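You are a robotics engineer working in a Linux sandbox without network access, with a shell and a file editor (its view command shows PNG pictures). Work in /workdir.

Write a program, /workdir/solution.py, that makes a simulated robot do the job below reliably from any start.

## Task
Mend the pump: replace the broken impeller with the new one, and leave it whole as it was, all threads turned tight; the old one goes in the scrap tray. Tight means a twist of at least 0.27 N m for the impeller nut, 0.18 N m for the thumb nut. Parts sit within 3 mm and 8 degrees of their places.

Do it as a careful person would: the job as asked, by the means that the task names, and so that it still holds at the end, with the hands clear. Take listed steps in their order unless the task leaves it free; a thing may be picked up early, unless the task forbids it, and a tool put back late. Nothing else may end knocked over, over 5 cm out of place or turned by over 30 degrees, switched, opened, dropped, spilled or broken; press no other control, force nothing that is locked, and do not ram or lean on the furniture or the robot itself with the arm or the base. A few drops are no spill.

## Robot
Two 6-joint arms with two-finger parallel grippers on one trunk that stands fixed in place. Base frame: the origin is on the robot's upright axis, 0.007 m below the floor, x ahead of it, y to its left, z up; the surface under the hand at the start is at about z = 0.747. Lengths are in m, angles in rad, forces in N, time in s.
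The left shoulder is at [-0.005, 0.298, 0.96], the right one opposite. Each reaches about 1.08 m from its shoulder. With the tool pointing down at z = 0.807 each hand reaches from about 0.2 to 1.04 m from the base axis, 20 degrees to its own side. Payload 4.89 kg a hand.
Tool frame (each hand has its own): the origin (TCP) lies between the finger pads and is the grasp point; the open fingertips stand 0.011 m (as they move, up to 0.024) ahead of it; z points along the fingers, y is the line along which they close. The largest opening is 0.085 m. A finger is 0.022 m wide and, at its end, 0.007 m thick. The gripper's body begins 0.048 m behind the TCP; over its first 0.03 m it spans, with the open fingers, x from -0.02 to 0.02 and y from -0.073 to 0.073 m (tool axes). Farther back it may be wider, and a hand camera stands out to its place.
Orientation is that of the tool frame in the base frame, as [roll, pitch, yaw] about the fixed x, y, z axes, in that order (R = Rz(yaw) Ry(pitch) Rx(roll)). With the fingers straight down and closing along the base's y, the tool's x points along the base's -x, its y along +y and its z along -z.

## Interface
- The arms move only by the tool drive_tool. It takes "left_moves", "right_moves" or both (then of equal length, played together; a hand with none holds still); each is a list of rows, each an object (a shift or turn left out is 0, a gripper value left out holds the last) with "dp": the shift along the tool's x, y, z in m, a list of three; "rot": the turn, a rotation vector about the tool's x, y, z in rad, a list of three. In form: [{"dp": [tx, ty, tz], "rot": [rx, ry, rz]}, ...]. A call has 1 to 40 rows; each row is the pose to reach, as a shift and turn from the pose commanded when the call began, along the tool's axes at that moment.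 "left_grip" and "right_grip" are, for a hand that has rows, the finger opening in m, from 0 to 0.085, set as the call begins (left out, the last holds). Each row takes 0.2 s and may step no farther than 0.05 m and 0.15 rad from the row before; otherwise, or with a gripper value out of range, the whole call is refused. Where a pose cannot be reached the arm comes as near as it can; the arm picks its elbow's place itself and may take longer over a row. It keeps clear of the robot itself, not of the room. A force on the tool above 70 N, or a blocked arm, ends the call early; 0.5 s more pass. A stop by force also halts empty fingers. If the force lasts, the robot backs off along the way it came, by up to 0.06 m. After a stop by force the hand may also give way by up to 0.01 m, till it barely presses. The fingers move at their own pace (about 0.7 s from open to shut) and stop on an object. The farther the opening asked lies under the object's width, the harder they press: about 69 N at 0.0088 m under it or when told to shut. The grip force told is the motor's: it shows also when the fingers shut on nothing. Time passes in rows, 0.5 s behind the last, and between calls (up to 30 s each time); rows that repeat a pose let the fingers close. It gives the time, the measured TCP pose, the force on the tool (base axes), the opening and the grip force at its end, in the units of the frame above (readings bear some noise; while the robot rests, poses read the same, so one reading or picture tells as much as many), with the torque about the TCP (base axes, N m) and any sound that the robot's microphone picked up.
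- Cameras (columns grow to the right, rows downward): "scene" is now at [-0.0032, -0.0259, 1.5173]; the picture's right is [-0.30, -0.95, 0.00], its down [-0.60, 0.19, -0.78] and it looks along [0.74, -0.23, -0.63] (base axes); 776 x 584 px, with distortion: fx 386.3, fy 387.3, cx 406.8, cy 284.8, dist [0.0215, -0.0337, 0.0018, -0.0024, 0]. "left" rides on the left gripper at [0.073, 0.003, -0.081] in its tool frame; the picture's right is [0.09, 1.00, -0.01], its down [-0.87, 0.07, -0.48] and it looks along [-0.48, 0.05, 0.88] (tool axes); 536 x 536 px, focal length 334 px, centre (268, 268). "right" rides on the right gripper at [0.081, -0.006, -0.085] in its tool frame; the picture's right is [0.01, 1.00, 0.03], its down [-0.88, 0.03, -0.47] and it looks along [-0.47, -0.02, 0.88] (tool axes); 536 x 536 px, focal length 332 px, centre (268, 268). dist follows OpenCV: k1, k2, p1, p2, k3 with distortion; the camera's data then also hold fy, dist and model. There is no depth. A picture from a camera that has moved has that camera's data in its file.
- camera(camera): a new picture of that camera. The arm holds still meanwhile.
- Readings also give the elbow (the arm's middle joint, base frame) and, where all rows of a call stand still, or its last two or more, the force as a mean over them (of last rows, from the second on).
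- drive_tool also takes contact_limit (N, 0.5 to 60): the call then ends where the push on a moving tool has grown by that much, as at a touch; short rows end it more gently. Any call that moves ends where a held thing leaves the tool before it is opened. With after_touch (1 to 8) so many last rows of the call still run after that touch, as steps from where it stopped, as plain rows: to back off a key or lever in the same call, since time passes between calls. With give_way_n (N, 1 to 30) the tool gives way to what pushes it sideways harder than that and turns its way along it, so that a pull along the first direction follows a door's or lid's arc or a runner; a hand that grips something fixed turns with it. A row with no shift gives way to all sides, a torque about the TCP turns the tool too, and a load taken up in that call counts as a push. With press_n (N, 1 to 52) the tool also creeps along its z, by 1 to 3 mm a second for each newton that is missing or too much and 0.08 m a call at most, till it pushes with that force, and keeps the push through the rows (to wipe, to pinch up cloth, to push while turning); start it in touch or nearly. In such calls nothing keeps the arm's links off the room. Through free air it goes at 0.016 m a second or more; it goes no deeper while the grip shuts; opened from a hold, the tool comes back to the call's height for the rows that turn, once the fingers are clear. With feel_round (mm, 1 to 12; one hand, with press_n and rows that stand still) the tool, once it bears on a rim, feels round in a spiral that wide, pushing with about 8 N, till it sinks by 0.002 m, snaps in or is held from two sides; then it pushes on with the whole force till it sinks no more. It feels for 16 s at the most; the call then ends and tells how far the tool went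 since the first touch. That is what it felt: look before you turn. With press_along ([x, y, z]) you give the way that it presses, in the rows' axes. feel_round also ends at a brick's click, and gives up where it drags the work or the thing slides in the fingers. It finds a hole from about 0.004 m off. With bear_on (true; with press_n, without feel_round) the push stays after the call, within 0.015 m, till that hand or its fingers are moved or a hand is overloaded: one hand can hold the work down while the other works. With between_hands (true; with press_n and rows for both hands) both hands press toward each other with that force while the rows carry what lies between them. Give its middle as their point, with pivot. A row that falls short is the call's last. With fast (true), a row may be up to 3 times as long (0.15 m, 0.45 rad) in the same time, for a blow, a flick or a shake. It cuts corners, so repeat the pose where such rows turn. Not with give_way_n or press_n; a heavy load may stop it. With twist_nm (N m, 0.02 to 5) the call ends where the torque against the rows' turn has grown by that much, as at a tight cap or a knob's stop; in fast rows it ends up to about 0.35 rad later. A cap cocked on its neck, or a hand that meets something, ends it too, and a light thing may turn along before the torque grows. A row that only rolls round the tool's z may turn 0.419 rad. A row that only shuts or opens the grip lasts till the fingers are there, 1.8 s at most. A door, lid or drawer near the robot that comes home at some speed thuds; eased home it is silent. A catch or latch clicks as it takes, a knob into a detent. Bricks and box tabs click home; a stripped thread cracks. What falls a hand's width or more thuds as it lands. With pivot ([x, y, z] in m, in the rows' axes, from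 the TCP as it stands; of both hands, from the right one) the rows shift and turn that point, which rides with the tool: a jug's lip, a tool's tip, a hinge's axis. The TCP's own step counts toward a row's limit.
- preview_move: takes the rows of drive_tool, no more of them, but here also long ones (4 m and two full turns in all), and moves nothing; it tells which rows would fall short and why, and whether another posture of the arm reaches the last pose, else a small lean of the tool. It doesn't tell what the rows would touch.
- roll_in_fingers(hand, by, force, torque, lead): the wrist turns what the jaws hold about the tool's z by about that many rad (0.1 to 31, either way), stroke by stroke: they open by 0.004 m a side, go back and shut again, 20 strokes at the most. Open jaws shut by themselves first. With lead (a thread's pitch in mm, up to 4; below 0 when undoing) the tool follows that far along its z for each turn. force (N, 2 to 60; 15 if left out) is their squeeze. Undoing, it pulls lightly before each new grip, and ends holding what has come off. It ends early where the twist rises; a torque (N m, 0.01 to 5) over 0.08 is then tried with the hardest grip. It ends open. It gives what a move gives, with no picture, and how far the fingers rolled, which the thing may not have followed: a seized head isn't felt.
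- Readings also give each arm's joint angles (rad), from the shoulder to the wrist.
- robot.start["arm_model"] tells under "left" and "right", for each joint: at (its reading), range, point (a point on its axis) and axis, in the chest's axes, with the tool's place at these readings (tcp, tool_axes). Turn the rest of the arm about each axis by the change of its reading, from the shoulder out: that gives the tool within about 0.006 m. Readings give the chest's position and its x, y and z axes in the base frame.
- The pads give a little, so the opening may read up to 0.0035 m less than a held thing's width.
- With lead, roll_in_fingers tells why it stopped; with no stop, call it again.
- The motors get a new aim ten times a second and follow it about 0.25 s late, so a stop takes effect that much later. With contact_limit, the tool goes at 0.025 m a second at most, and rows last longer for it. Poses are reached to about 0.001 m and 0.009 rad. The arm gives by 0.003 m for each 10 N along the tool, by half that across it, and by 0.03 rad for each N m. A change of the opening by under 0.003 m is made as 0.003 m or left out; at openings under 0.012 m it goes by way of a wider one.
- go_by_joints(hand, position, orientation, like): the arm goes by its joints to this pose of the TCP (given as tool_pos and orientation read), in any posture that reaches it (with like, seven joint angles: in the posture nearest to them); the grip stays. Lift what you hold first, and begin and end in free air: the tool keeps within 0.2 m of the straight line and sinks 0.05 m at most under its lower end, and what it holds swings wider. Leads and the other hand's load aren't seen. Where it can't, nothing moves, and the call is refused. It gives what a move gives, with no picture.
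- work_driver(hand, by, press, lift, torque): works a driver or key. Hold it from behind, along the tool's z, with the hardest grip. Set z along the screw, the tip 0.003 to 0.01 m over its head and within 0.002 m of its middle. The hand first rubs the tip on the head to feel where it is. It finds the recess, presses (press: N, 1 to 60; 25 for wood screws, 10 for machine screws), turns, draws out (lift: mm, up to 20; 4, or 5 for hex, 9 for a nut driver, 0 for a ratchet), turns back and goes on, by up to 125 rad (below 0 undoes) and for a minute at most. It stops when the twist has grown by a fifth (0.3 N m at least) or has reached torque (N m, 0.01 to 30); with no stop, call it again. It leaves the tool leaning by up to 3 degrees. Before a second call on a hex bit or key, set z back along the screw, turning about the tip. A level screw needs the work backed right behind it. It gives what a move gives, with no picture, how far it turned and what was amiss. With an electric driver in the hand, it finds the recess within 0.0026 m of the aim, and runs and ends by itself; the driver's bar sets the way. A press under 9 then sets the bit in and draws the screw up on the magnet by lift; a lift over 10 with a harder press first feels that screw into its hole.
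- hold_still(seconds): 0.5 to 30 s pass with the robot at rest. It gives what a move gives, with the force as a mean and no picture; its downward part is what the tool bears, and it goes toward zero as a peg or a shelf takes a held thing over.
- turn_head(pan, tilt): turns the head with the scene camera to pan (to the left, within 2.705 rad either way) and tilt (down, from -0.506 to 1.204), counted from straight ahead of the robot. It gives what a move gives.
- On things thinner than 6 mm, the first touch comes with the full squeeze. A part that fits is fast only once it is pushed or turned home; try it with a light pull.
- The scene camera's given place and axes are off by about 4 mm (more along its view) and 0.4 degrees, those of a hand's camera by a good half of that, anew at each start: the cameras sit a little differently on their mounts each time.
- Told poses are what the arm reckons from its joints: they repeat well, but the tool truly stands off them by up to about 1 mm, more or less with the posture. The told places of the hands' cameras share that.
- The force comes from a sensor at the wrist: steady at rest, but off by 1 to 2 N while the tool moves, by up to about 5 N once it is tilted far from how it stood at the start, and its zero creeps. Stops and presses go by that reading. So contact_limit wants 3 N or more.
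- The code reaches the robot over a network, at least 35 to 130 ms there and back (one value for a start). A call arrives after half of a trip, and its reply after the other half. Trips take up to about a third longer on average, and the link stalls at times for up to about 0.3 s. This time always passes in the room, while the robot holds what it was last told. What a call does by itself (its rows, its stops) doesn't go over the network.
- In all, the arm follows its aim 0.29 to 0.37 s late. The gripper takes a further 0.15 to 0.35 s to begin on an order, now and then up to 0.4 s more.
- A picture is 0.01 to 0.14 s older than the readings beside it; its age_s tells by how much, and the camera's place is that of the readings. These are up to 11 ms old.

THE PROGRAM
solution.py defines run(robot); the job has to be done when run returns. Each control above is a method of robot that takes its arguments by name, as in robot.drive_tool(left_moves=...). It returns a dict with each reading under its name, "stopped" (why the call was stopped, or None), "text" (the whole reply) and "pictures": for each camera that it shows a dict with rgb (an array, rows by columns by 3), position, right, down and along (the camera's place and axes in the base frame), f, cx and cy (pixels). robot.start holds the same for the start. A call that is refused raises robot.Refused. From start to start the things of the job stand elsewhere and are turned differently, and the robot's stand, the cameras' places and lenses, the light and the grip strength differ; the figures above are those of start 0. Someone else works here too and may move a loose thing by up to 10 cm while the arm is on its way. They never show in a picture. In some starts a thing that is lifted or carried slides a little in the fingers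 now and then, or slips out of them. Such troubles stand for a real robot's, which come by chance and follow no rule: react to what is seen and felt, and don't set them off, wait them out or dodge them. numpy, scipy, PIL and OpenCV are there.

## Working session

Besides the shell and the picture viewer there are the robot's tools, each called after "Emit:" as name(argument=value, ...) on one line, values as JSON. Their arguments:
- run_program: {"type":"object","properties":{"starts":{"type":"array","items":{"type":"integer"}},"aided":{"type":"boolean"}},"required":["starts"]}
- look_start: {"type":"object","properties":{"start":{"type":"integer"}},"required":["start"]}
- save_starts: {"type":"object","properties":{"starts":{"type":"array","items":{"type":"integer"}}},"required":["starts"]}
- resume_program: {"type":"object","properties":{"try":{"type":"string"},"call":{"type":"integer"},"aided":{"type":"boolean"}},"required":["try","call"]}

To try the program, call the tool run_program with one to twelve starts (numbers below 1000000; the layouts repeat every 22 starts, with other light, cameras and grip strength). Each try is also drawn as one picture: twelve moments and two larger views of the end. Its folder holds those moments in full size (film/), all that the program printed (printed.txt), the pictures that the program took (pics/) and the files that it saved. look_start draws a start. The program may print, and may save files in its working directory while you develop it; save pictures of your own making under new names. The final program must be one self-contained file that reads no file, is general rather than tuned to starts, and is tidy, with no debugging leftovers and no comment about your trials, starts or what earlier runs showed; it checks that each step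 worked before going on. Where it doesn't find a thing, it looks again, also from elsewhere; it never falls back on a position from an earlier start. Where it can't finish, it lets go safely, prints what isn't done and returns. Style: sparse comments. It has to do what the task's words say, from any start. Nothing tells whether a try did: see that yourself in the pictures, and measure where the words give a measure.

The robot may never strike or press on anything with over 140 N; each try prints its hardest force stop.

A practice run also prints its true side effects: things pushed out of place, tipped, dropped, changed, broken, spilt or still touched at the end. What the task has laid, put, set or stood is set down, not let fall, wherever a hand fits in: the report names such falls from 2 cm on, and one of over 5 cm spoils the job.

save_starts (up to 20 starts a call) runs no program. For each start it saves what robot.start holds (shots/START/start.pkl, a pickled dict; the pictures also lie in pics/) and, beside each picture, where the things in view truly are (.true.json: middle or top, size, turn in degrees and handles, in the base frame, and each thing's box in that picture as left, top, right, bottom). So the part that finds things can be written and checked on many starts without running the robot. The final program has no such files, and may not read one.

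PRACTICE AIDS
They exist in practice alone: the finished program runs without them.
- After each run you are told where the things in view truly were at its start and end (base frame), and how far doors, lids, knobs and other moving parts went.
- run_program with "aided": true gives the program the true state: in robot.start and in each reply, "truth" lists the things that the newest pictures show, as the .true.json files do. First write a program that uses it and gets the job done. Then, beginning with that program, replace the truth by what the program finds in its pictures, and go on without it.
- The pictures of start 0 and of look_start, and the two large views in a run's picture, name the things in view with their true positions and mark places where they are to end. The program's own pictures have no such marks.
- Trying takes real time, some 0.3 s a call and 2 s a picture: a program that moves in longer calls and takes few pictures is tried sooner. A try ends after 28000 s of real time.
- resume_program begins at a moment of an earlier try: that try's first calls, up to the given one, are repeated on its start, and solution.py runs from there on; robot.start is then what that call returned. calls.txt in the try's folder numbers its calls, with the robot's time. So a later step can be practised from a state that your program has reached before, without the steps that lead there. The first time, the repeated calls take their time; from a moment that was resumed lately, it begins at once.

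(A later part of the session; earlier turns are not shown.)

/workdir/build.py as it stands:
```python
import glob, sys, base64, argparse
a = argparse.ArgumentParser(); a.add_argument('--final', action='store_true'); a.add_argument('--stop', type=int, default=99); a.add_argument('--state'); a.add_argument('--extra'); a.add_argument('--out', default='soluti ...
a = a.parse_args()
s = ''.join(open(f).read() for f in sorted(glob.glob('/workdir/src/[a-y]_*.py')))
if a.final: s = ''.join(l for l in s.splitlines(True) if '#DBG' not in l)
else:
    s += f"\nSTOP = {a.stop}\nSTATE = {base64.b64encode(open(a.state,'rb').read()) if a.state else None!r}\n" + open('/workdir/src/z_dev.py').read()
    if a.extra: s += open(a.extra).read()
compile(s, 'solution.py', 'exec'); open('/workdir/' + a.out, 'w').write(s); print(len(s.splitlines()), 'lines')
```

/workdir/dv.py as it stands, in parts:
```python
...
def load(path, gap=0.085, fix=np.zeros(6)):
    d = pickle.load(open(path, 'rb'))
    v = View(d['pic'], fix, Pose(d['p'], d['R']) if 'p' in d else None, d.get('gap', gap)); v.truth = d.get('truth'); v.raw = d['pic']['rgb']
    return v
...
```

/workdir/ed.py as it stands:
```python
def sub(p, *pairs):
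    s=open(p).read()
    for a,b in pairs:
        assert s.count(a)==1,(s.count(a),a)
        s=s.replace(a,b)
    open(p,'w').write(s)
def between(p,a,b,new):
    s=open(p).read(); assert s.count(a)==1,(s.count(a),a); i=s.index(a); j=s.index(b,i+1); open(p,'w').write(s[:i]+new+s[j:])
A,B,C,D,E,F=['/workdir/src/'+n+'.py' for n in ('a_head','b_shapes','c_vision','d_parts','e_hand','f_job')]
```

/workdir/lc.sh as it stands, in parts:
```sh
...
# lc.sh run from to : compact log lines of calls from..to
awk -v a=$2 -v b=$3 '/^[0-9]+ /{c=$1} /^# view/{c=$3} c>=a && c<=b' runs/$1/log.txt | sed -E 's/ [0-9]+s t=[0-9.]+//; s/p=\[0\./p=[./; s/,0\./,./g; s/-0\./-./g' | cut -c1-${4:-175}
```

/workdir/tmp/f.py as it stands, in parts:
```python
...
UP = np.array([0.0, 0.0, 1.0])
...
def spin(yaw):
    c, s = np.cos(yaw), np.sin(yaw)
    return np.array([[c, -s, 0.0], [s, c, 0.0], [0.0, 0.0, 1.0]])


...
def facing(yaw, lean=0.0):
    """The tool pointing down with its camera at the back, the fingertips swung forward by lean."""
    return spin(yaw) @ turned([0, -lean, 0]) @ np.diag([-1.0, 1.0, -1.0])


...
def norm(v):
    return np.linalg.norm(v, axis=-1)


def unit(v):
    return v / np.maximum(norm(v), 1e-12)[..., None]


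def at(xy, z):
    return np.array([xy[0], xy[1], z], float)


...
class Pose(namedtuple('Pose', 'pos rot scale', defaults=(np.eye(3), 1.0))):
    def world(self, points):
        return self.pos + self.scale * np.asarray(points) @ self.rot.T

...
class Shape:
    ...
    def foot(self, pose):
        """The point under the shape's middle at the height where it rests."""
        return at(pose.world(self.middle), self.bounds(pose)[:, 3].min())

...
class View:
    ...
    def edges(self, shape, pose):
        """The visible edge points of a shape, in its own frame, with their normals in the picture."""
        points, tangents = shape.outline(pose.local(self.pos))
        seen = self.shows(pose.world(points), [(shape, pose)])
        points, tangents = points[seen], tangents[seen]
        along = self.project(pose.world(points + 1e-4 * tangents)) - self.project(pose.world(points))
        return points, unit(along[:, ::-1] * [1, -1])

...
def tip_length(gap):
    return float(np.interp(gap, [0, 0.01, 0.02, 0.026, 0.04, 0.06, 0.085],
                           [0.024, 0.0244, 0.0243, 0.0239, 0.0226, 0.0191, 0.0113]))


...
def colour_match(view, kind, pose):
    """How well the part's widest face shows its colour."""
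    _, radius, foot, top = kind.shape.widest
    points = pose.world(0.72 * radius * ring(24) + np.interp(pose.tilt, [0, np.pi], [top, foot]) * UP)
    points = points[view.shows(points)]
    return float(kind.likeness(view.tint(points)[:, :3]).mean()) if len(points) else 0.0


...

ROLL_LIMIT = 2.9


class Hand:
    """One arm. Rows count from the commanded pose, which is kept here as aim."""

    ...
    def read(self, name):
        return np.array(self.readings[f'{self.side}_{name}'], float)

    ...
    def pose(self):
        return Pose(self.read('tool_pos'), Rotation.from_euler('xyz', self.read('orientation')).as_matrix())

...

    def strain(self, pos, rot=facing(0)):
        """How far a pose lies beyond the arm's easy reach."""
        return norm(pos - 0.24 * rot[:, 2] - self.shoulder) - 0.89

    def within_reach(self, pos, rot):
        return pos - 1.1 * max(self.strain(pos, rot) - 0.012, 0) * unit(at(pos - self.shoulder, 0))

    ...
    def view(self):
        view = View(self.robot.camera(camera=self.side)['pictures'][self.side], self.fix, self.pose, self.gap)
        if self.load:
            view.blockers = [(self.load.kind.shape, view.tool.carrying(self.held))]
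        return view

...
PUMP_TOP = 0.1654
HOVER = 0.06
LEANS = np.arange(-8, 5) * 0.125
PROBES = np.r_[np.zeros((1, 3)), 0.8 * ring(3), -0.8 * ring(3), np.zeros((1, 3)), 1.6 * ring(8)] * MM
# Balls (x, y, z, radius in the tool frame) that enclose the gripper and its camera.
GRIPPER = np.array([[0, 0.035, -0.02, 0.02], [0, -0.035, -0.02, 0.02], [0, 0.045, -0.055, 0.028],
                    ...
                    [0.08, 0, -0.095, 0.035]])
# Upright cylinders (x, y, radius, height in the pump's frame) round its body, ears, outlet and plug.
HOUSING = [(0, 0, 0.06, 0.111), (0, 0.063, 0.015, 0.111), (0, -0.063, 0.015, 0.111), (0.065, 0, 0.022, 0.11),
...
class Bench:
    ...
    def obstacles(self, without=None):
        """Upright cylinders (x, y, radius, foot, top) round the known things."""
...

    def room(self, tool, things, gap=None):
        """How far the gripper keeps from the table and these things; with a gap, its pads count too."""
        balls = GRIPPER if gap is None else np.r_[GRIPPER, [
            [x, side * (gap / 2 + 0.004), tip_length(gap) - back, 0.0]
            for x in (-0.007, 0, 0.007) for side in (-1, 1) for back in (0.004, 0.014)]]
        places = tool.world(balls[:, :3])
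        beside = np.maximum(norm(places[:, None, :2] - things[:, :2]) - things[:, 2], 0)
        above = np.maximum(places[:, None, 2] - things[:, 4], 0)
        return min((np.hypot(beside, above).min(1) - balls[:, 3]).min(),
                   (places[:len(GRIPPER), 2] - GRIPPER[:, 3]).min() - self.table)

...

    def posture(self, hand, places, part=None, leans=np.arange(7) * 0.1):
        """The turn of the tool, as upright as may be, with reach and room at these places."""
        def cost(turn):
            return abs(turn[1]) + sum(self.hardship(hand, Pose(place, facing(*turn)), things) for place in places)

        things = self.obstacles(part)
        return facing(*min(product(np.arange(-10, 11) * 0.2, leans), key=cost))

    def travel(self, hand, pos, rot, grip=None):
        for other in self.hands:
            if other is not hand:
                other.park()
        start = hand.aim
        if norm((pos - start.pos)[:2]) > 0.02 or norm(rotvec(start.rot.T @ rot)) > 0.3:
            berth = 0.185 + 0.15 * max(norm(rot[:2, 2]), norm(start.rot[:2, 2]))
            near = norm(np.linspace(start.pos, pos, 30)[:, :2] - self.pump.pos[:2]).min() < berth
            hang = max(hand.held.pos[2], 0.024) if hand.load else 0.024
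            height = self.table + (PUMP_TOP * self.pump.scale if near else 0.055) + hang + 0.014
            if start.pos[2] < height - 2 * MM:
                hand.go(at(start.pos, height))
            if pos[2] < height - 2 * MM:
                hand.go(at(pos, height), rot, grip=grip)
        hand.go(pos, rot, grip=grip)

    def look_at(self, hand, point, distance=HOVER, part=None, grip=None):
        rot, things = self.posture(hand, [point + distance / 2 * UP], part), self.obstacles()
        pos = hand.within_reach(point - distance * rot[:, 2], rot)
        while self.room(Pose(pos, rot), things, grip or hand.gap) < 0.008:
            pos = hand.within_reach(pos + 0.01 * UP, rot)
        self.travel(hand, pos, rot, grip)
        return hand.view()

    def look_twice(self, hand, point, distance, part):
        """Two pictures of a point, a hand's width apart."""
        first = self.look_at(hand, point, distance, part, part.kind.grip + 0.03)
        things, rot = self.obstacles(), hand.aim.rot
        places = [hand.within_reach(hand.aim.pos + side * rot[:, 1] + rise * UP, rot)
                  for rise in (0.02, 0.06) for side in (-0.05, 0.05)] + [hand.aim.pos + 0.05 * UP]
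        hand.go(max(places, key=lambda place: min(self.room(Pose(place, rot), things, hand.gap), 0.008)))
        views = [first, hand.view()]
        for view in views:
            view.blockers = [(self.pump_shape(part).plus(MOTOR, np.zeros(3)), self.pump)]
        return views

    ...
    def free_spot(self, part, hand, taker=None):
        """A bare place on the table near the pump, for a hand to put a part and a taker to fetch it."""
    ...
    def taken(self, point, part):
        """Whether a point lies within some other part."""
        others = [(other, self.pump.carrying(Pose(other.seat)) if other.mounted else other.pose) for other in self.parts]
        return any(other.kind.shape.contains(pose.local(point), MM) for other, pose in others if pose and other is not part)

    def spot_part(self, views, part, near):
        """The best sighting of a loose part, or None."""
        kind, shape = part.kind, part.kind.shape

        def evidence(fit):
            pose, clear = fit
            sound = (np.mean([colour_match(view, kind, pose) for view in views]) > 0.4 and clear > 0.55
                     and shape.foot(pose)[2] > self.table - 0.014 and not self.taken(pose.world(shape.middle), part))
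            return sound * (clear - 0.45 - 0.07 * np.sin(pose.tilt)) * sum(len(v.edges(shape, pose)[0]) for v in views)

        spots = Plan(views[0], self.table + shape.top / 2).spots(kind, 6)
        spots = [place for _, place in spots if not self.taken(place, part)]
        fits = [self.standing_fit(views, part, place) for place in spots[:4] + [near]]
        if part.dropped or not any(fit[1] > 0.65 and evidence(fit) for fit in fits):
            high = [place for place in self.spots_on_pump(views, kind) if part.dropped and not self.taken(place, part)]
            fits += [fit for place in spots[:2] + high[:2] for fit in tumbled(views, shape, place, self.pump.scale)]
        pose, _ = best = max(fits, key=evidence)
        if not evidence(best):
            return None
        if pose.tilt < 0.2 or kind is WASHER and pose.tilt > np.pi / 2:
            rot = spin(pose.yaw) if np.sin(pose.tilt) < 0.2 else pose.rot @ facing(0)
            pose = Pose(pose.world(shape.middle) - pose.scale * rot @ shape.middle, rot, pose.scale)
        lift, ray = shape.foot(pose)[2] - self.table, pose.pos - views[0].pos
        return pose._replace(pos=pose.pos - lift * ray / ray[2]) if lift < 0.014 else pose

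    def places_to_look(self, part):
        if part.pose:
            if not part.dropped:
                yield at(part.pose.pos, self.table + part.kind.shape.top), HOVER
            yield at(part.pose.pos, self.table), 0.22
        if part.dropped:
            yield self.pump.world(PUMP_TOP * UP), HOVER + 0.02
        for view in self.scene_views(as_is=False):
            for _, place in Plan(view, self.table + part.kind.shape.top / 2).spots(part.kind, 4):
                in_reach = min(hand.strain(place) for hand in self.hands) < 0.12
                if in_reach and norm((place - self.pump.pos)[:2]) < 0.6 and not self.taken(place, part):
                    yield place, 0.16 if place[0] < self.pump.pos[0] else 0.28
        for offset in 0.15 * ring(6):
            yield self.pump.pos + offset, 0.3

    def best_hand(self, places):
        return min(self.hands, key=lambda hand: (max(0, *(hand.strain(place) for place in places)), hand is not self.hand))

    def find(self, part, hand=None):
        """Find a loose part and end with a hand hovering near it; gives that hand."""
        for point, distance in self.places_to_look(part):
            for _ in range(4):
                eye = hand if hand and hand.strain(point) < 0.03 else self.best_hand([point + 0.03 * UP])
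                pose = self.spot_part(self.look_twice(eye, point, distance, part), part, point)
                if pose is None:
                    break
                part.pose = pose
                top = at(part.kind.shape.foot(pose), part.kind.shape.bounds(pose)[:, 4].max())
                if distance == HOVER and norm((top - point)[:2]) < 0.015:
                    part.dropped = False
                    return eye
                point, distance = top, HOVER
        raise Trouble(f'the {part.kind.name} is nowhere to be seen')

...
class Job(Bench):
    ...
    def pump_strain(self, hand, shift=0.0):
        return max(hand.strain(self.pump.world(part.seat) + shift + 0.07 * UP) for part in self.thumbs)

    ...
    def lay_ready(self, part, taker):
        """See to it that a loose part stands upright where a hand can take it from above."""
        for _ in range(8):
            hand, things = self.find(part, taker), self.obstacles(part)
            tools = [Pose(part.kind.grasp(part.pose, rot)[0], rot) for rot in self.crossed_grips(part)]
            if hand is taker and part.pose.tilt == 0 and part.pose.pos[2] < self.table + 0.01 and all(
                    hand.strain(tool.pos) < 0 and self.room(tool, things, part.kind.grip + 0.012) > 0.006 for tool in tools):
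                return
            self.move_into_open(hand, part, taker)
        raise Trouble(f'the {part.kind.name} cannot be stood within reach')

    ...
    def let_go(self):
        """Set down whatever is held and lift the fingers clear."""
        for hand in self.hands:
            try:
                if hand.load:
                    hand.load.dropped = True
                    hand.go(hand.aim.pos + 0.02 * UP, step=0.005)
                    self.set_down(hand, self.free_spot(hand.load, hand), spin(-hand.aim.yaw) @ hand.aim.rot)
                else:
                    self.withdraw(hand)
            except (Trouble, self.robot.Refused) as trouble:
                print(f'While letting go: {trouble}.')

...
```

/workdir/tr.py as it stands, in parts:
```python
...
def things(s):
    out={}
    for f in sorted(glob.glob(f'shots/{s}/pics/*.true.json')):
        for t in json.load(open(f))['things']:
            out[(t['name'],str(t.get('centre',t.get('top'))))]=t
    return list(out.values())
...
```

```bash
cd /workdir; for s in 28 29 34 36; do echo == $s; grep -E '^# (  cand|way|HITCH|@@)' runs/025_start$s/log.txt | sed -E 's/,\[[0-9]+,[0-9]+,[0-9]+\],\[[0-9]+,[0-9]+,[0-9]+\]\]/]/; s/0\.000/0/g' | cut -c1-140; done
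```

```text
== 28
# @@ DROP thumb nut 94
#   cand thumb nut [[0,94,103],[0,94,103]] [539.6,-120.8,744.2] [0,0,1.000]
# @@ let go 108 [-279.7,62.5,89.4]
#   cand thumb nut [[180,94,154],[0,91,97],[27,90,95]] [462.2,-102.2,744.5] [-0.002,0.008,-1.000]
#   cand thumb nut [[179,86,129],[19,81,76],[0,78,69]] [460.7,-101.8,746.0] [0.022,-0,-1.000]
# way 2.00 -0.011 -1.000 0.500
# HITCH the right arm was stopped
#   cand thumb nut [[0,77,67],[0,77,66]] [460.3,-102.0,741.2] [0,0,1.000]
# @@ READY 140 []
# @@ DROP new impeller 140
#   cand new impeller [[0,90,209],[0,90,207],[0,57,40]] [719.0,-348.1,747.0] [0,0,1.000]
#   cand new impeller [[0,81,166],[0,80,163]] [718.9,-348.1,745.8] [0,0,1.000]
# HITCH the right arm was stopped
#   cand new impeller [[1,94,224],[0,93,223],[0,93,221]] [501.0,-22.8,743.9] [-0.014,-0.002,1.000]
#   cand new impeller [[0,89,202],[0,88,199],[0,88,199]] [500.3,-22.2,744.9] [-0.007,0.004,1.000]
# HITCH the right arm fell short
#   cand new impeller [[0,94,224],[0,93,223],[1,93,223]] [526.5,-44.9,741.9] [0,0,1.000]
#   cand new impeller [[0,85,183],[0,85,182],[0,85,181]] [524.8,-44.9,746.2] [0,0,1.000]
# HITCH the right arm fell short
#   cand new impeller [[1,94,222],[0,93,222],[0,93,222]] [501.6,-30.6,744.8] [-0.016,0.004,1.000]
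#   cand new impeller [[0,91,211],[0,90,208],[0,90,208]] [501.4,-30.0,744.9] [-0.002,-0.002,1.000]
# HITCH the right arm fell short
#   cand new impeller [[0,93,223],[0,93,222],[1,93,220]] [501.8,-11.3,744.7] [0,0,1.000]
#   cand new impeller [[1,88,198],[0,88,197],[0,87,192]] [501.4,-11.1,744.5] [-0.010,0,1.000]
# HITCH the right arm was stopped
# @@ DROP thumb nut 275
# HITCH the new impeller slipped out of the fingers
#   cand thumb nut [[0,74,68]] [461.8,-101.5,739.9] [0,0,1.000]
# way 5.01 2.88 -1.000 -1.000
# HITCH the right arm fell short
#   cand thumb nut [[0,78,77]] [461.8,-101.6,739.8] [0,0,1.000]
# way 4.91 2.88 -1.000 -1.000
# HITCH the right arm fell short
#   cand thumb nut [[0,73,67]] [462.2,-101.7,739.8] [0,0,1.000]
# way 4.98 2.88 -1.000 -1.000
# HITCH the right arm fell short
#   cand thumb nut [[0,72,64]] [462.6,-101.5,739.3] [0,0,1.000]
# way 4.90 2.88 -1.000 -1.000
# HITCH the right arm fell short
== 29
# @@ DROP thumb nut 90
#   cand thumb nut [[0,91,98],[0,91,98]] [565.9,-183.8,732.2] [0,0,1.000]
# @@ let go 104 [-272.3,-61.8,89.3]
#   cand thumb nut [[179,93,150],[0,92,99],[1,90,95]] [476.8,-199.2,732.8] [0.016,0.002,-1.000]
#   cand thumb nut [[179,84,120],[3,79,71],[0,78,69]] [475.9,-199.1,733.2] [0.025,0.001,-1.000]
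# way 1.99 0.056 -1.000 0.500
# HITCH the right arm was stopped
#   cand thumb nut [[0,77,66],[0,77,66]] [475.7,-199.3,728.3] [0,0,1.000]
# @@ READY 143 [[[0.476,-0.199,0.741],180],[[0.777,-0.241,0.877],0]]
# @@ DROP new impeller 143
#   cand new impeller [[0,91,216],[0,91,215],[0,29,0]] [746.7,-410.0,732.1] [0,0,1.000]
#   cand new impeller [[0,73,122],[0,7,0],[0,10,0]] [681.7,-377.7,733.1] [0,0,1.000]
#   cand new impeller [[0,86,189],[0,85,184]] [681.8,-377.6,732.4] [0,0,1.000]
# HITCH the right arm was stopped
# HITCH the new impeller slipped out of the fingers
#   cand new impeller [[1,89,205],[0,89,203],[87,64,54]] [625.4,-267.8,731.4] [0.007,0.014,1.000]
#   cand new impeller [[0,85,183],[0,83,177],[1,83,175]] [625.7,-267.6,732.2] [0,0,1.000]
# HITCH the right arm was stopped
#   cand new impeller [[1,90,206],[0,88,199],[0,88,198]] [514.2,-29.7,730.9] [-0.014,-0.008,1.000]
#   cand new impeller [[0,87,194],[0,87,192],[1,87,192]] [513.3,-29.9,733.2] [0,0,1.000]
# HITCH the right arm was stopped
#   cand new impeller [[1,91,211],[0,91,210],[0,90,209]] [514.8,-124.9,734.1] [-0.014,-0.004,1.000]
#   cand new impeller [[0,88,199],[0,88,199],[1,88,196]] [515.3,-124.3,731.2] [0,0,1.000]
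# HITCH the right arm fell short
# @@ DROP thumb nut 258
#   cand thumb nut [[0,74,60],[0,74,60]] [475.8,-199.2,727.9] [0,0,1.000]
# way 0 0 0 0
#   cand thumb nut [[0,79,72],[0,79,71]] [631.9,-148.5,727.8] [0,0,1.000]
# @@ let go 295 [-221.9,129.2,110.0]
#   cand thumb nut [[0,8,0]] [525.5,-43.9,729.8] [0,0,1.000]
#   cand thumb nut [[55,62,21],[83,62,18],[66,53,0]] [943.1,-395.1,759.6] [-0.549,0.613,0.569]
#   cand thumb nut [[31,58,0],[89,58,0],[90,49,0]] [1000.5,-354.3,723.0] [0,0,1.000]
#   cand thumb nut [[64,74,58],[107,63,29],[66,56,13]] [969.1,-379.7,743.0] [0.878,-0.195,0.437]
#   cand thumb nut [[128,30,0],[103,27,0],[91,35,0]] [1054.0,-362.3,749.0] [0,0,1.000]
#   cand thumb nut [[57,67,44],[129,61,30],[101,60,24]] [309.0,-260.6,722.2] [0.806,-0.224,0.547]
#   cand thumb nut [[149,65,49],[60,69,43],[115,62,23]] [320.1,-329.7,726.0] [-0.486,-0.152,-0.861]
#   cand thumb nut [[59,62,28],[150,62,0],[27,60,0]] [320.5,-375.4,724.1] [0.860,0.017,0.510]
#   cand thumb nut [[116,62,23],[27,54,0],[32,57,0]] [324.4,-413.8,727.2] [-0.901,-0.005,-0.433]
#   cand thumb nut [[29,20,0],[105,27,0],[80,27,0]] [319.0,-284.7,734.8] [0,0,1.000]
#   cand thumb nut [[113,22,0],[83,26,0],[100,26,0]] [318.5,-324.7,717.6] [0,0,1.000]
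#   cand thumb nut [[60,67,42],[121,67,41],[88,65,31]] [1012.7,-379.0,761.6] [0.820,0.276,0.501]
#   cand thumb nut [[12,60,32],[73,56,10],[79,61,0]] [1068.0,-364.2,737.7] [0.186,-0.111,0.976]
#   cand thumb nut [[76,49,0],[90,47,0],[40,52,0]] [1323.2,-659.4,715.4] [0,0,1.000]
#   cand thumb nut [[16,70,52],[100,66,39],[6,20,0]] [302.3,-265.6,734.7] [-0.017,-0.273,0.962]
#   cand thumb nut [[57,68,36],[76,28,0],[131,25,0]] [317.5,-336.2,732.2] [-0.819,0.196,0.539]
#   cand thumb nut [[117,61,22],[92,59,18],[68,48,0]] [329.6,-387.5,719.7] [-0.890,0.087,-0.448]
#   cand thumb nut [[110,52,0],[93,45,0],[153,47,0]] [330.7,-411.0,747.0] [0,0,1.000]
#   cand thumb nut [[83,16,0],[22,29,0],[99,33,0]] [318.4,-299.0,730.5] [0,0,1.000]
#   cand thumb nut [[137,22,0],[82,26,0],[103,33,0]] [314.9,-333.6,738.1] [0,0,1.000]
#   cand thumb nut [[109,69,36],[127,58,16],[109,57,16]] [1018.6,-528.9,753.3] [0.343,0.884,-0.318]
#   cand thumb nut [[92,62,0],[57,54,0],[136,58,0]] [1020.6,-589.0,745.6] [0,0,1.000]
#   cand thumb nut [[56,70,45],[13,64,41],[170,57,32]] [305.8,-248.4,725.2] [0.798,-0.219,0.562]
#   cand thumb nut [[116,59,17],[62,58,16],[88,57,12]] [315.4,-320.0,721.5] [-0.885,0.135,-0.445]
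#   cand thumb nut [[60,63,28],[88,60,0],[29,57,0]] [317.1,-363.4,725.8] [0.839,-0.228,0.493]
#   cand thumb nut [[115,69,37],[61,57,12],[73,49,0]] [324.0,-405.8,722.7] [-0.904,-0.004,-0.428]
#   cand thumb nut [[18,21,0],[131,22,0],[96,34,0]] [316.5,-279.9,742.6] [0,0,1.000]
#   cand thumb nut [[81,30,0],[31,24,0],[102,21,0]] [312.3,-323.8,733.9] [0,0,1.000]
#   cand thumb nut [[135,70,38],[52,64,20],[114,48,0]] [1100.8,-371.8,775.5] [-0.706,0.038,-0.707]
#   cand thumb nut [[6,67,53],[154,56,25],[0,55,24]] [1183.8,-451.2,722.7] [0.080,0.057,0.995]
#   cand thumb nut [[117,32,0],[33,27,0],[46,26,0]] [1158.5,-607.7,729.9] [0,0,1.000]
#   cand thumb nut [[79,46,0],[98,25,0],[90,42,0]] [789.0,-322.3,766.7] [0,0,1.000]
#   cand thumb nut [[131,73,0],[1,99,0],[91,86,0]] [858.3,-329.7,748.9] [0,0,1.000]
#   cand thumb nut [[58,40,0],[3,98,0],[1,100,0]] [892.4,-266.9,757.1] [0,0,1.000]
#   cand thumb nut [[0,3,0]] [714.8,-315.1,735.3] [0,0,1.000]
#   cand thumb nut [[92,71,53],[127,63,0],[131,64,0]] [1171.5,-379.1,770.7] [0.101,0.994,-0.038]
#   cand thumb nut [[47,55,11],[26,33,0],[66,28,0]] [1322.5,-359.1,728.7] [-0.490,-0.538,0.686]
#   cand thumb nut [[0,0,0]] [1309.3,-356.0,732.3] [0,0,1.000]
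# HITCH the thumb nut is nowhere to be seen
== 34
# @@ DROP thumb nut 81
#   cand thumb nut [[0,96,108],[0,96,107]] [500.3,25.8,737.2] [0,0,1.000]
# HITCH the left arm was stopped
# HITCH the thumb nut slipped out of the fingers
#   cand thumb nut [[84,31,0],[108,41,0],[69,35,0]] [774.0,-77.1,732.0] [0,0,1.000]
#   cand thumb nut [[0,0,0]] [711.0,24.0,735.8] [0,0,1.000]
#   cand thumb nut [[91,93,104],[0,73,60],[169,66,59]] [408.2,-131.2,736.0] [-0.993,-0.117,-0.010]
#   cand thumb nut [[91,92,99],[89,68,46],[9,68,46]] [408.0,-131.2,735.8] [-0.994,-0.112,-0.016]
# way 0.466 0.112 0.500 -1.000
#   cand thumb nut [[0,98,111],[0,98,111],[3,98,110]] [603.4,145.2,736.9] [0,0,1.000]
#   cand thumb nut [[0,93,101],[0,92,100],[1,91,98]] [603.4,145.4,735.4] [0,0,1.000]
# HITCH the fingers missed the thumb nut
#   cand thumb nut [[34,57,13],[166,47,0],[55,52,0]] [544.1,200.7,737.9] [-0.083,-0.554,0.828]
#   cand thumb nut [[0,95,106],[0,95,106]] [544.3,200.0,735.9] [0,0,1.000]
# HITCH the left arm was stopped
# HITCH the thumb nut slipped out of the fingers
# @@ DROP new impeller 182
#   cand new impeller [[0,85,185],[0,84,182],[0,43,0]] [715.3,-206.0,738.0] [0,0,1.000]
#   cand new impeller [[0,86,188],[0,85,186],[0,30,0]] [716.2,-205.8,735.9] [0,0,1.000]
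# way 0.009 0 0.125 0.125
#   cand new impeller [[0,90,206],[0,90,205],[0,22,0]] [461.2,-34.3,736.3] [0,0,1.000]
# HITCH the left arm fell short
# HITCH the new impeller slipped out of the fingers
#   cand new impeller [[139,65,54],[18,59,53],[0,62,42]] [800.6,-191.4,726.1] [-0.221,-0.619,-0.753]
#   cand new impeller [[42,49,0],[134,50,0],[44,50,0]] [807.3,-324.5,739.0] [0,0,1.000]
#   cand new impeller [[0,72,67],[74,61,32],[50,49,0]] [534.3,-0.991,735.2] [0,0,1.000]
#   cand new impeller [[0,90,205],[0,89,200],[1,88,198]] [534.0,-1.73,736.5] [0,0,1.000]
# @@ let go 261 [-251.9,-103.7,110.0]
#   cand new impeller [[0,85,178],[1,84,173],[169,58,33]] [381.5,-68.6,739.3] [0,0,1.000]
#   cand new impeller [[1,90,207],[0,89,203],[0,89,203]] [381.4,-68.3,736.0] [-0.010,0.002,1.000]
# @@ READY 276 [[[0.382,-0.068,0.747],0]]
== 36
# @@ DROP thumb nut 86
#   cand thumb nut [[0,95,106],[0,95,105]] [480.8,-61.6,736.9] [0,0,1.000]
# @@ let go 100 [-280.4,95.5,90.3]
#   cand thumb nut [[35,36,0],[18,35,0],[85,38,0]] [261.1,-12.7,732.9] [0,0,1.000]
#   cand thumb nut [[57,51,0],[47,35,0],[108,37,0]] [868.5,-288.9,773.4] [0,0,1.000]
#   cand thumb nut [[102,63,25],[76,56,8],[70,67,0]] [854.3,-290.5,740.4] [-0.978,0.008,-0.207]
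#   cand thumb nut [[24,39,0],[73,33,0],[146,34,0]] [953.3,-255.9,738.2] [0,0,1.000]
#   cand thumb nut [[155,61,0],[16,65,0],[96,64,0]] [883.1,-271.1,788.5] [0,0,1.000]
#   cand thumb nut [[107,68,41],[70,58,16],[31,59,0]] [898.3,-289.1,739.1] [-0.957,-0.012,-0.289]
#   cand thumb nut [[121,27,0],[147,26,0],[92,28,0]] [974.7,-260.8,746.0] [0,0,1.000]
#   cand thumb nut [[72,63,26],[62,61,25],[24,54,0]] [879.2,-457.5,744.3] [0.888,-0.345,0.303]
#   cand thumb nut [[94,58,14],[16,40,0],[59,42,0]] [885.6,-440.6,743.6] [0.216,-0.974,-0.074]
#   cand thumb nut [[90,62,23],[88,49,0],[148,40,0]] [890.8,-443.0,737.0] [0.023,-1.000,-0.007]
# way 0.561 1.59 0.500 -1.000
# HITCH the fingers landed on the thumb nut
#   cand thumb nut [[78,27,0],[66,47,0],[92,38,0]] [957.9,-447.6,735.7] [0,0,1.000]
#   cand thumb nut [[105,64,28],[74,60,21],[111,49,0]] [971.6,-231.4,751.5] [-0.931,0.252,-0.266]
#   cand thumb nut [[92,55,6],[136,58,0],[138,45,0]] [1060.1,-281.3,729.9] [-0.991,0.130,-0.038]
# HITCH the right arm was stopped
# HITCH the right arm was stopped
# @@ DROP new impeller 192
#   cand new impeller [[0,94,230],[0,94,230],[0,57,51]] [739.3,-250.7,736.3] [0,0,1.000]
#   cand new impeller [[0,87,193]] [739.4,-251.3,735.7] [0,0,1.000]
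# HITCH the right arm was stopped
# HITCH the new impeller slipped out of the fingers
#   cand new impeller [[153,33,0],[44,35,0],[105,39,0]] [1023.4,-151.4,735.9] [0,0,1.000]
#   cand new impeller [[104,29,0],[15,32,0],[91,45,0]] [1072.2,-152.4,698.5] [0,0,1.000]
#   cand new impeller [[1,90,208],[0,88,199],[0,87,196]] [491.4,-132.9,735.1] [-0.020,-0,1.000]
#   cand new impeller [[0,89,203],[0,89,203],[0,88,199]] [491.5,-133.2,735.4] [-0.007,0.005,1.000]
# @@ let go 252 [-263.2,43.5,110.0]
#   cand new impeller [[1,88,196],[0,87,195],[0,86,189]] [392.1,-27.2,736.4] [-0.011,-0.002,1.000]
#   cand new impeller [[0,90,207],[0,90,206],[0,89,205]] [393.0,-26.8,734.7] [0,0,1.000]
# @@ READY 272 [[[0.393,-0.027,0.747],0]]
```

View /workdir/runs/025_start29/film.png

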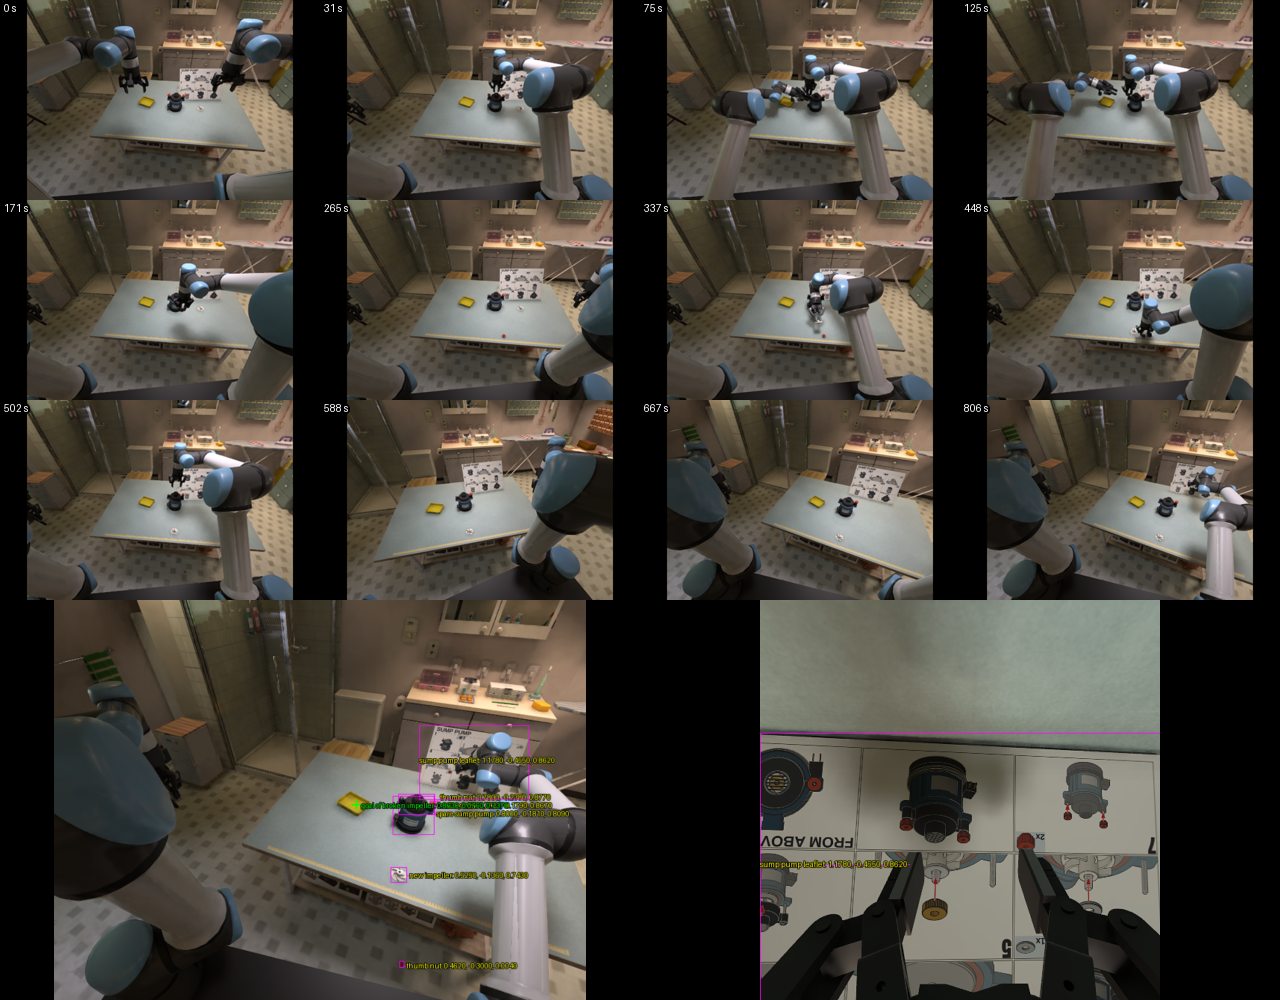

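```bash
cd /workdir && for s in 28 29 34 36; do echo == $s; grep -B3 -E '^# HITCH.*(stopped|short)' runs/025_start$s/log.txt | grep -vE '^(--|# view|#   cand)' | sed -E 's/ [0-9]+s t=[0-9.]+//; s/ Tz=.*//' | cut -c1-200 | head -22; done; python3 - <<'E'
import pickle,numpy as np
S=pickle.load(open('/workdir/shots/1/start.pkl','rb')); m=S['arm_model']['right']
for k,v in m.items(): print(k,v)
E
```

```text
== 28
      > hardest press of base, trunk or arm so far: 73 N
      > stops so far: 1
      > stopped in row 1 (right hand): the arm was blocked (hand on something outside); the commanded pose is now the measured one
# HITCH the right arm was stopped
      > hardest press of base, trunk or arm so far: 73 N
      > stops so far: 2
      > stopped in row 4 (right hand): the arm was blocked (hand on something outside); the commanded pose is now the measured one
# HITCH the right arm was stopped
188 _drop.travel.go r p=[0.6142,0.0539,0.9502] e=[-577,-386,-5] z=[-713,4] roll=0.31 F=[2.1,-0.2,0.7]
      > hardest press of base, trunk or arm so far: 73 N
      > stops so far: 2
# HITCH the right arm fell short
216 _drop.travel.go r p=[0.5657,0.062,0.9513] e=[-72,-185,7] z=[-848,-1] roll=0.24 F=[3.4,0.5,0.8]
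      > hardest press of base, trunk or arm so far: 73 N
      > stops so far: 2
# HITCH the right arm fell short
244 _drop.travel.go r p=[0.5396,0.0833,0.9502] e=[-63,-122,-2] z=[-880,1] roll=0.24 F=[1.8,0.5,1.1]
      > hardest press of base, trunk or arm so far: 73 N
      > stops so far: 2
# HITCH the right arm fell short
      > hardest press of base, trunk or arm so far: 73 N
      > stops so far: 3
== 29
      > hardest press of base, trunk or arm so far: 76 N
      > stops so far: 1
      > stopped in row 1 (right hand): the arm was blocked (hand on something outside); the commanded pose is now the measured one
# HITCH the right arm was stopped
      > hardest press of base, trunk or arm so far: 76 N
      > stops so far: 2
      > stopped in row 4 (right hand): the arm was blocked (hand on something outside); the commanded pose is now the measured one
# HITCH the right arm was stopped
      > hardest press of base, trunk or arm so far: 76 N
      > stops so far: 4
      > stopped in row 4 (right hand): the arm was blocked (hand on something outside); the commanded pose is now the measured one
# HITCH the right arm was stopped
      > hardest press of base, trunk or arm so far: 76 N
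      > stops so far: 5
      > stopped in row 4 (right hand): the arm was blocked (hand on something outside); the commanded pose is now the measured one
# HITCH the right arm was stopped
250 _drop.travel.go r p=[0.6523,-0.0501,0.9445] e=[-366,-191,-2] z=[-767,-2] roll=0.19 F=[-0.2,0.6,0.9]
      > hardest press of base, trunk or arm so far: 76 N
      > stops so far: 6
# HITCH the right arm fell short
== 34
      > the left wrist leant on something, up to 26 N
      > stops so far: 1
      > stopped in row 4 (left hand): the arm was blocked (hand on something outside); the commanded pose is now the measured one
# HITCH the left arm was stopped
      > the left wrist leant on something, up to 29 N
      > stops so far: 3, the hardest at 153 N
      > stopped in row 4 (left hand): the arm was blocked (hand on something outside); the commanded pose is now the measured one
# HITCH the left arm was stopped
      > stops so far: 4, the hardest at 153 N
221 _drop.travel.go l p=[0.4886,-0.1461,0.952] e=[-30,147,7] z=[-890,2] roll=-0.27 F=[-3.7,-1.5,-1.4]
      > stops so far: 4, the hardest at 153 N
# HITCH the left arm fell short
== 36
182 look_at.travel.go r p=[0.991,-0.2806,0.8467] e=[0,0,0] z=[344,-6] roll=0.01 F=[1.3,-1.8,1.2]
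      > stops so far: 1, the hardest at 70 N
      > stopped in row 3 (right hand): the force on the tool passed its limit at 70 N (the readings are from after the stop); the commanded pose is now the measured one
# HITCH the right arm was stopped
191 look_at.travel.go r p=[1.0267,-0.2803,0.8391] e=[0,1,0] z=[564,0] roll=0.01 F=[2.6,-2.8,1.8]
      > stops so far: 2, the hardest at 87 N
      > stopped in row 4 (right hand): the force on the tool passed its limit at 87 N (the readings are from after the stop); the commanded pose is now the measured one
# HITCH the right arm was stopped
      > hardest press of base, trunk or arm so far: 73 N
      > stops so far: 3, the hardest at 87 N
      > stopped in row 4 (right hand): the arm was blocked (hand on something outside); the commanded pose is now the measured one
# HITCH the right arm was stopped
at [-0.15446, 0.32446, 0.0, 1.3905, 1.71566, 1.5708, -0.15429]
range [[-2.96706, 2.96706], [-1.65806, 1.95477], [0.0, 0.0], [0.03491, 2.86234], [-1.15192, 4.76475], [-2.96706, 2.96706], [-3.05433, 3.05433]]
point [[0.06, -0.42, 0.0], [0.0812, -0.2836, 0.0], [0.0812, -0.2836, 0.0], [0.1949, -0.4339, 0.4028], [0.5782, -0.4936, 0.3465], [0.5978, -0.3681, 0.3465], [0.6967, -0.3835, 0.2466]]
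axis [[0.0, 0.0, 1.0], [0.1539, 0.9881, 0.0], [0.0, 0.0, 0.0], [0.1539, 0.9881, 0.0], [-0.1539, -0.9881, 0.0], [-0.9881, 0.1539, -0.0007], [0.0007, -0.0001, -1.0]]
slides [False, False, False, False, False, False, False]
tcp [0.6968, -0.3836, 0.1045]
tool_axes [[-1.0, 0.0003, -0.0007], [0.0003, 1.0, -0.0001], [0.0007, -0.0001, -1.0]]
```

```bash
cd /workdir && python3 - <<'E'
from ed import *
between(E,"    def strain(self","    def within_reach",'''    def wrist(self, pos, rot):
        """The middles of the three wrist joints for a pose of the tool, from the tool inward."""
        offset, outer = -0.134 * np.sign(self.shoulder[1]), pos - 0.242 * rot[:, 2]
        out = (outer - self.shoulder) * [1, 1, 0]
        angle = np.arcsin(np.clip(offset / norm(out), -1, 1))[..., None]
        across = np.sin(angle) * unit(out) + np.cos(angle) * np.cross(UP, unit(out))
        middle = outer + 0.1 * unit(np.cross(across, rot[:, 2]))
        return outer, middle, middle - offset * across

    def strain(self, pos, rot=facing(0)):
        """How far a pose lies beyond the arm's easy reach."""
        return norm(self.wrist(pos, rot)[2] - self.shoulder) - 0.783

    def balls(self, tool):
        """Balls (x, y, z, radius) round the gripper, its camera and the wrist."""
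        return np.r_[np.c_[tool.world(GRIPPER[:, :3]), GRIPPER[:, 3]],
                     np.c_[np.array(self.wrist(tool.pos, tool.rot)), [0.068] * 3]]

''')
between(F,"# Balls (x, y, z, radius in the tool","# Upright cylinders (x, y, radius, height in","")
sub(E,("ROLL_LIMIT = 2.9\n",'''ROLL_LIMIT = 2.9
GRIPPER = np.array([[0, 0.035, -0.02, 0.02], [0, -0.035, -0.02, 0.02], [0, 0.045, -0.055, 0.028],
                    [0, -0.045, -0.055, 0.028], [0, 0, -0.09, 0.042], [0, 0, -0.13, 0.045], [0, 0, -0.18, 0.05],
                    [0.08, 0, -0.095, 0.035]])
'''))
between(F,"    def room(self","    def posture(",'''    def room(self, hand, tool, things, gap=None):
        """How far a hand keeps from the table and these things; with a gap, its pads count too."""
        balls = hand.balls(tool)
        height = (balls[:, 2] - balls[:, 3]).min() - self.table
        if gap is not None:
            pads = list(product((-0.007, 0, 0.007), (-gap / 2 - 0.004, gap / 2 + 0.004), (-0.004, -0.014)))
            balls = np.r_[balls, np.c_[tool.world(pads + tip_length(gap) * UP), np.zeros(len(pads))]]
        beside = np.maximum(norm(balls[:, None, :2] - things[:, :2]) - things[:, 2], 0)
        above = np.maximum(balls[:, None, 2] - things[:, 4], 0)
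        return min((np.hypot(beside, above).min(1) - balls[:, 3]).min(), height)

    def hardship(self, hand, tool, things, gap=None):
        """A cost for want of reach or room, and for leaning over the unknown far side of the table."""
        beyond = tool.world([0, 0, -0.3])[0] - max(tool.pos[0], self.pump.pos[0])
        strain = hand.strain(tool.pos + 0.2 * max(norm(tool.rot[:2, 2]) - 0.6, 0) / 0.24 * UP, tool.rot)
        return (20 * max(strain, 0) + 20 * max(beyond, 0) + 0.04 * abs(tool.yaw)
                + (40 if gap is None else 300) * max(0.008 - self.room(hand, tool, things, gap), 0))

''')
sub(F,
("        strain = hand.strain(tool.pos + 0.2 * max(norm(tool.rot[:2, 2]) - 0.6, 0) / 0.24 * UP, tool.rot)\n        return (20 * max(strain, 0) + 20 * max(beyond, 0) + 0.04 * abs(tool.yaw)\n",
 "        back = tool.rot[:, 2] @ unit(at(hand.shoulder - tool.pos, 0))\n        return (20 * max(hand.strain(tool.pos, tool.rot), 0) + 20 * max(beyond, 0) + max(back, 0) ** 2 + 0.04 * abs(tool.yaw)\n"),
("berth = 0.185 + 0.15 * max(","berth = 0.185 + 0.3 * max("),
("+ hang + 0.014\n","+ hang + 0.014\n            height = max([height] + [end[2] for end in (start.pos, pos) if end[0] > self.pump.pos[0] + FAR_SIDE])\n"),
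("HOVER = 0.06\n","HOVER = 0.06\nFAR_SIDE = 0.07\n"),
("        pos = hand.within_reach(point - distance * rot[:, 2], rot)\n        while self.room(Pose(pos, rot)","        pos = hand.within_reach(point + distance * rot[:, 2] / rot[2, 2], rot)\n        while self.room(hand, Pose(pos, rot)"),
("min(self.room(Pose(place, rot), things, hand.gap), 0.008)","min(self.room(hand, Pose(place, rot), things, hand.gap), 0.008)"),
('''            if hand is taker and part.pose.tilt == 0 and part.pose.pos[2] < self.table + 0.01 and all(
                    hand.strain(tool.pos) < 0 and self.room(tool, things, part.kind.grip + 0.012) > 0.006 for tool in tools):
                return
''','''            handy = all(hand.strain(tool.pos) < 0 and self.room(hand, tool, things, part.kind.grip + 0.012) > 0.006
                        for tool in tools)
            if hand is taker and handy and part.pose.tilt == 0 and part.pose.pos[2] < self.table + 0.01:
                return
'''),
('''            sound = (np.mean([colour_match(view, kind, pose) for view in views]) > 0.4 and clear > 0.55
                     and shape.foot(pose)[2] > self.table - 0.014 and not self.taken(pose.world(shape.middle), part))
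            return sound * (clear - 0.45 - 0.07 * np.sin(pose.tilt)) * sum(len(v.edges(shape, pose)[0]) for v in views)
''','''            foot, count = shape.foot(pose), sum(len(view.edges(shape, pose)[0]) for view in views)
            under = things[norm(things[:, :2] - foot[:2]) < things[:, 2] + 0.005, 4].max(initial=self.table)
            needed = 0.72 - 2 * shape.radius + 0.08 * (foot[0] > self.pump.pos[0] + FAR_SIDE)
            sound = (clear > needed and count > 80 and self.table - 0.012 < foot[2] < under + 0.012
                     and np.mean([colour_match(view, kind, pose) for view in views]) > 0.4
                     and not self.taken(pose.world(shape.middle), part))
            return sound * (clear - 0.45 - 0.07 * np.sin(pose.tilt)) * count
'''),
("        kind, shape = part.kind, part.kind.shape\n\n        def evidence","        kind, shape, things = part.kind, part.kind.shape, self.obstacles(part)\n\n        def evidence"),
("not any(fit[1] > 0.65 and evidence(fit) for fit in fits)","not any(fit[1] > 0.88 - 3 * shape.radius and evidence(fit) for fit in fits)"),
("else 0.28\n","else 0.31\n"),("self.pump.pos + offset, 0.3\n","self.pump.pos + offset, 0.31\n"),
("                    part.dropped = False\n                    return eye","                    part.dropped = pose.tilt > 0 or pose.pos[2] > self.table + 0.01\n                    return eye"),
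("self.free_spot(hand.load, hand), spin(-hand.aim.yaw) @ hand.aim.rot)","self.free_spot(hand.load, hand))"),
)
E
cat > t14.py <<'E'
import pickle,glob,json
exec(open('/workdir/tmp/f.py').read())
class R:
    def __init__(s,k): s.start=pickle.load(open(f'/workdir/shots/{k}/start.pkl','rb'))
for k in range(22):
    j=Job(R(k)); T={}
    for f in glob.glob(f'shots/{k}/pics/*.true.json'):
        d=json.load(open(f)); d=d['things'] if isinstance(d,dict) and 'things' in d else d
        for t in d: T[t['name']]=t
    c=np.array(T['intake cover']['centre']) if 'intake cover' in T else None
    tr=T.get('scrap') or T.get('scrap tray')
    if c is None or tr is None: print(k,list(T)); continue
    j.table=c[2]-0.135; j.pump=Pose(at(c,j.table)); j.tray=at(tr.get('top') or tr['centre'],j.table); j.hand=min(j.hands,key=j.pump_strain)
    h=j.best_hand([j.tray+0.06*UP]); rot=j.posture(h,[j.pump.pos+[-.2,.1,.04],j.tray+.04*UP,j.tray+.11*UP],j.old)
    place=j.pump.pos+[-.25,0,.025]; r2=j.posture(j.hand,[place],j.nut,[-1.0])
    L=T.get('sump pump leaflet')
    print(k,j.hand.side[0],'%.3f'%j.pump_strain(j.hand),'tray',np.round(rot[:2,2],2),'%.3f'%h.strain(j.tray+.04*UP,rot),'flip',np.round(r2[:2,2],2),'%.3f %.3f'%(j.room(j.hand,Pose(place,r2),j.obstacles()),j.hand.strain(place+.18*UP,r2)), L and (np.round(np.array(L['centre'])-j.pump.pos,2),L['size']))
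E
python3 build.py --final --out tmp/f.py && python3 chk.py tmp/f.py | grep -v 'unused local'; python3 t14.py
```

```text
1445 lines
unused globals {'side', 'run'}
unused methods/attrs set()
unknown self attrs {'blob', 'depth', 'pitch', 'scale', 'colour', 'shape', '_replace', 'name'}
0 r -0.102 tray [0.27 0.12] -0.005 flip [-0.14  0.83] 0.016 -0.321 None
1 r 0.002 tray [0. 0.] -0.105 flip [-0.45  0.71] 0.016 -0.206 (array([ 0.17, -0.28,  0.13]), [0.41, 0.188, 0.259])
2 l -0.084 tray [0. 0.] -0.180 flip [-0.45 -0.71] 0.016 -0.293 None
3 r 0.025 tray [0. 0.] -0.079 flip [-0.59  0.6 ] 0.016 -0.152 None
4 r -0.159 tray [0. 0.] -0.026 flip [-0.3   0.78] 0.016 -0.360 None
5 r -0.012 tray [0. 0.] -0.127 flip [-0.59  0.6 ] 0.016 -0.193 None
6 r -0.077 tray [0. 0.] -0.069 flip [-0.45  0.71] 0.016 -0.277 None
7 r -0.082 tray [0. 0.] -0.018 flip [-0.45  0.71] 0.016 -0.259 None
8 r -0.181 tray [0. 0.] -0.081 flip [-0.45  0.71] 0.016 -0.365 None
9 r -0.067 tray [0. 0.] -0.041 flip [-0.45  0.71] 0.016 -0.267 None
10 l 0.052 tray [0. 0.] -0.114 flip [-0.59 -0.6 ] 0.016 -0.126 None
11 r -0.197 tray [0. 0.] -0.060 flip [-0.45  0.71] 0.016 -0.373 None
12 l -0.062 tray [0. 0.] -0.180 flip [-0.59 -0.6 ] 0.016 -0.247 (array([ 0.16, -0.34,  0.12]), [0.395, 0.181, 0.249])
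13 r 0.047 tray [0. 0.] -0.023 flip [-0.45  0.71] 0.016 -0.164 None
14 r -0.096 tray [0. 0.] -0.165 flip [-0.59  0.6 ] 0.016 -0.274 None
15 l -0.112 tray [0. 0.] -0.192 flip [-0.45 -0.71] 0.016 -0.300 None
16 l -0.091 tray [0. 0.] -0.235 flip [-0.59 -0.6 ] 0.016 -0.263 None
17 r -0.112 tray [0. 0.] -0.099 flip [-0.45  0.71] 0.016 -0.297 (array([ 0.24, -0.29,  0.12]), [0.39, 0.179, 0.246])
18 r -0.085 tray [0. 0.] -0.178 flip [-0.59  0.6 ] 0.016 -0.262 None
19 l -0.013 tray [0. 0.] -0.176 flip [-0.59 -0.6 ] 0.016 -0.187 None
20 r 0.017 tray [0.2 0. ] -0.006 flip [-0.3   0.78] 0.016 -0.179 None
21 l 0.050 tray [0. 0.] -0.063 flip [-0.45 -0.71] 0.016 -0.171 None
```

```bash
cd /workdir && cp x4.py x5.py; cat >> x5.py <<'E'
UPTO = 8
def scenarios(job, rng):
    for part, h in ((job.thumbs[0], 0.055), (job.nut, 0.055)):
        yield part, (lambda: job.free_spot(part, job.hand) + h * UP), facing(1.5 * np.sign(job.hand.shoulder[1]), -1.1)
    for part, r in ((job.washer, 0.02), (job.nut, 0.025), (job.thumbs[1], 0.05), (job.washer, 0.045), (job.nut, 0.055), (job.washer, 0.075)):
        yield part, (lambda: job.pump.pos + spin(rng.uniform(1, 5.3)) @ [r * rng.uniform(0.8, 1.2), 0, 0.2]), facing(rng.uniform(-1, 1), rng.uniform(0, 0.08))
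E
python3 build.py --extra x5.py
```

```text
1566 lines
```

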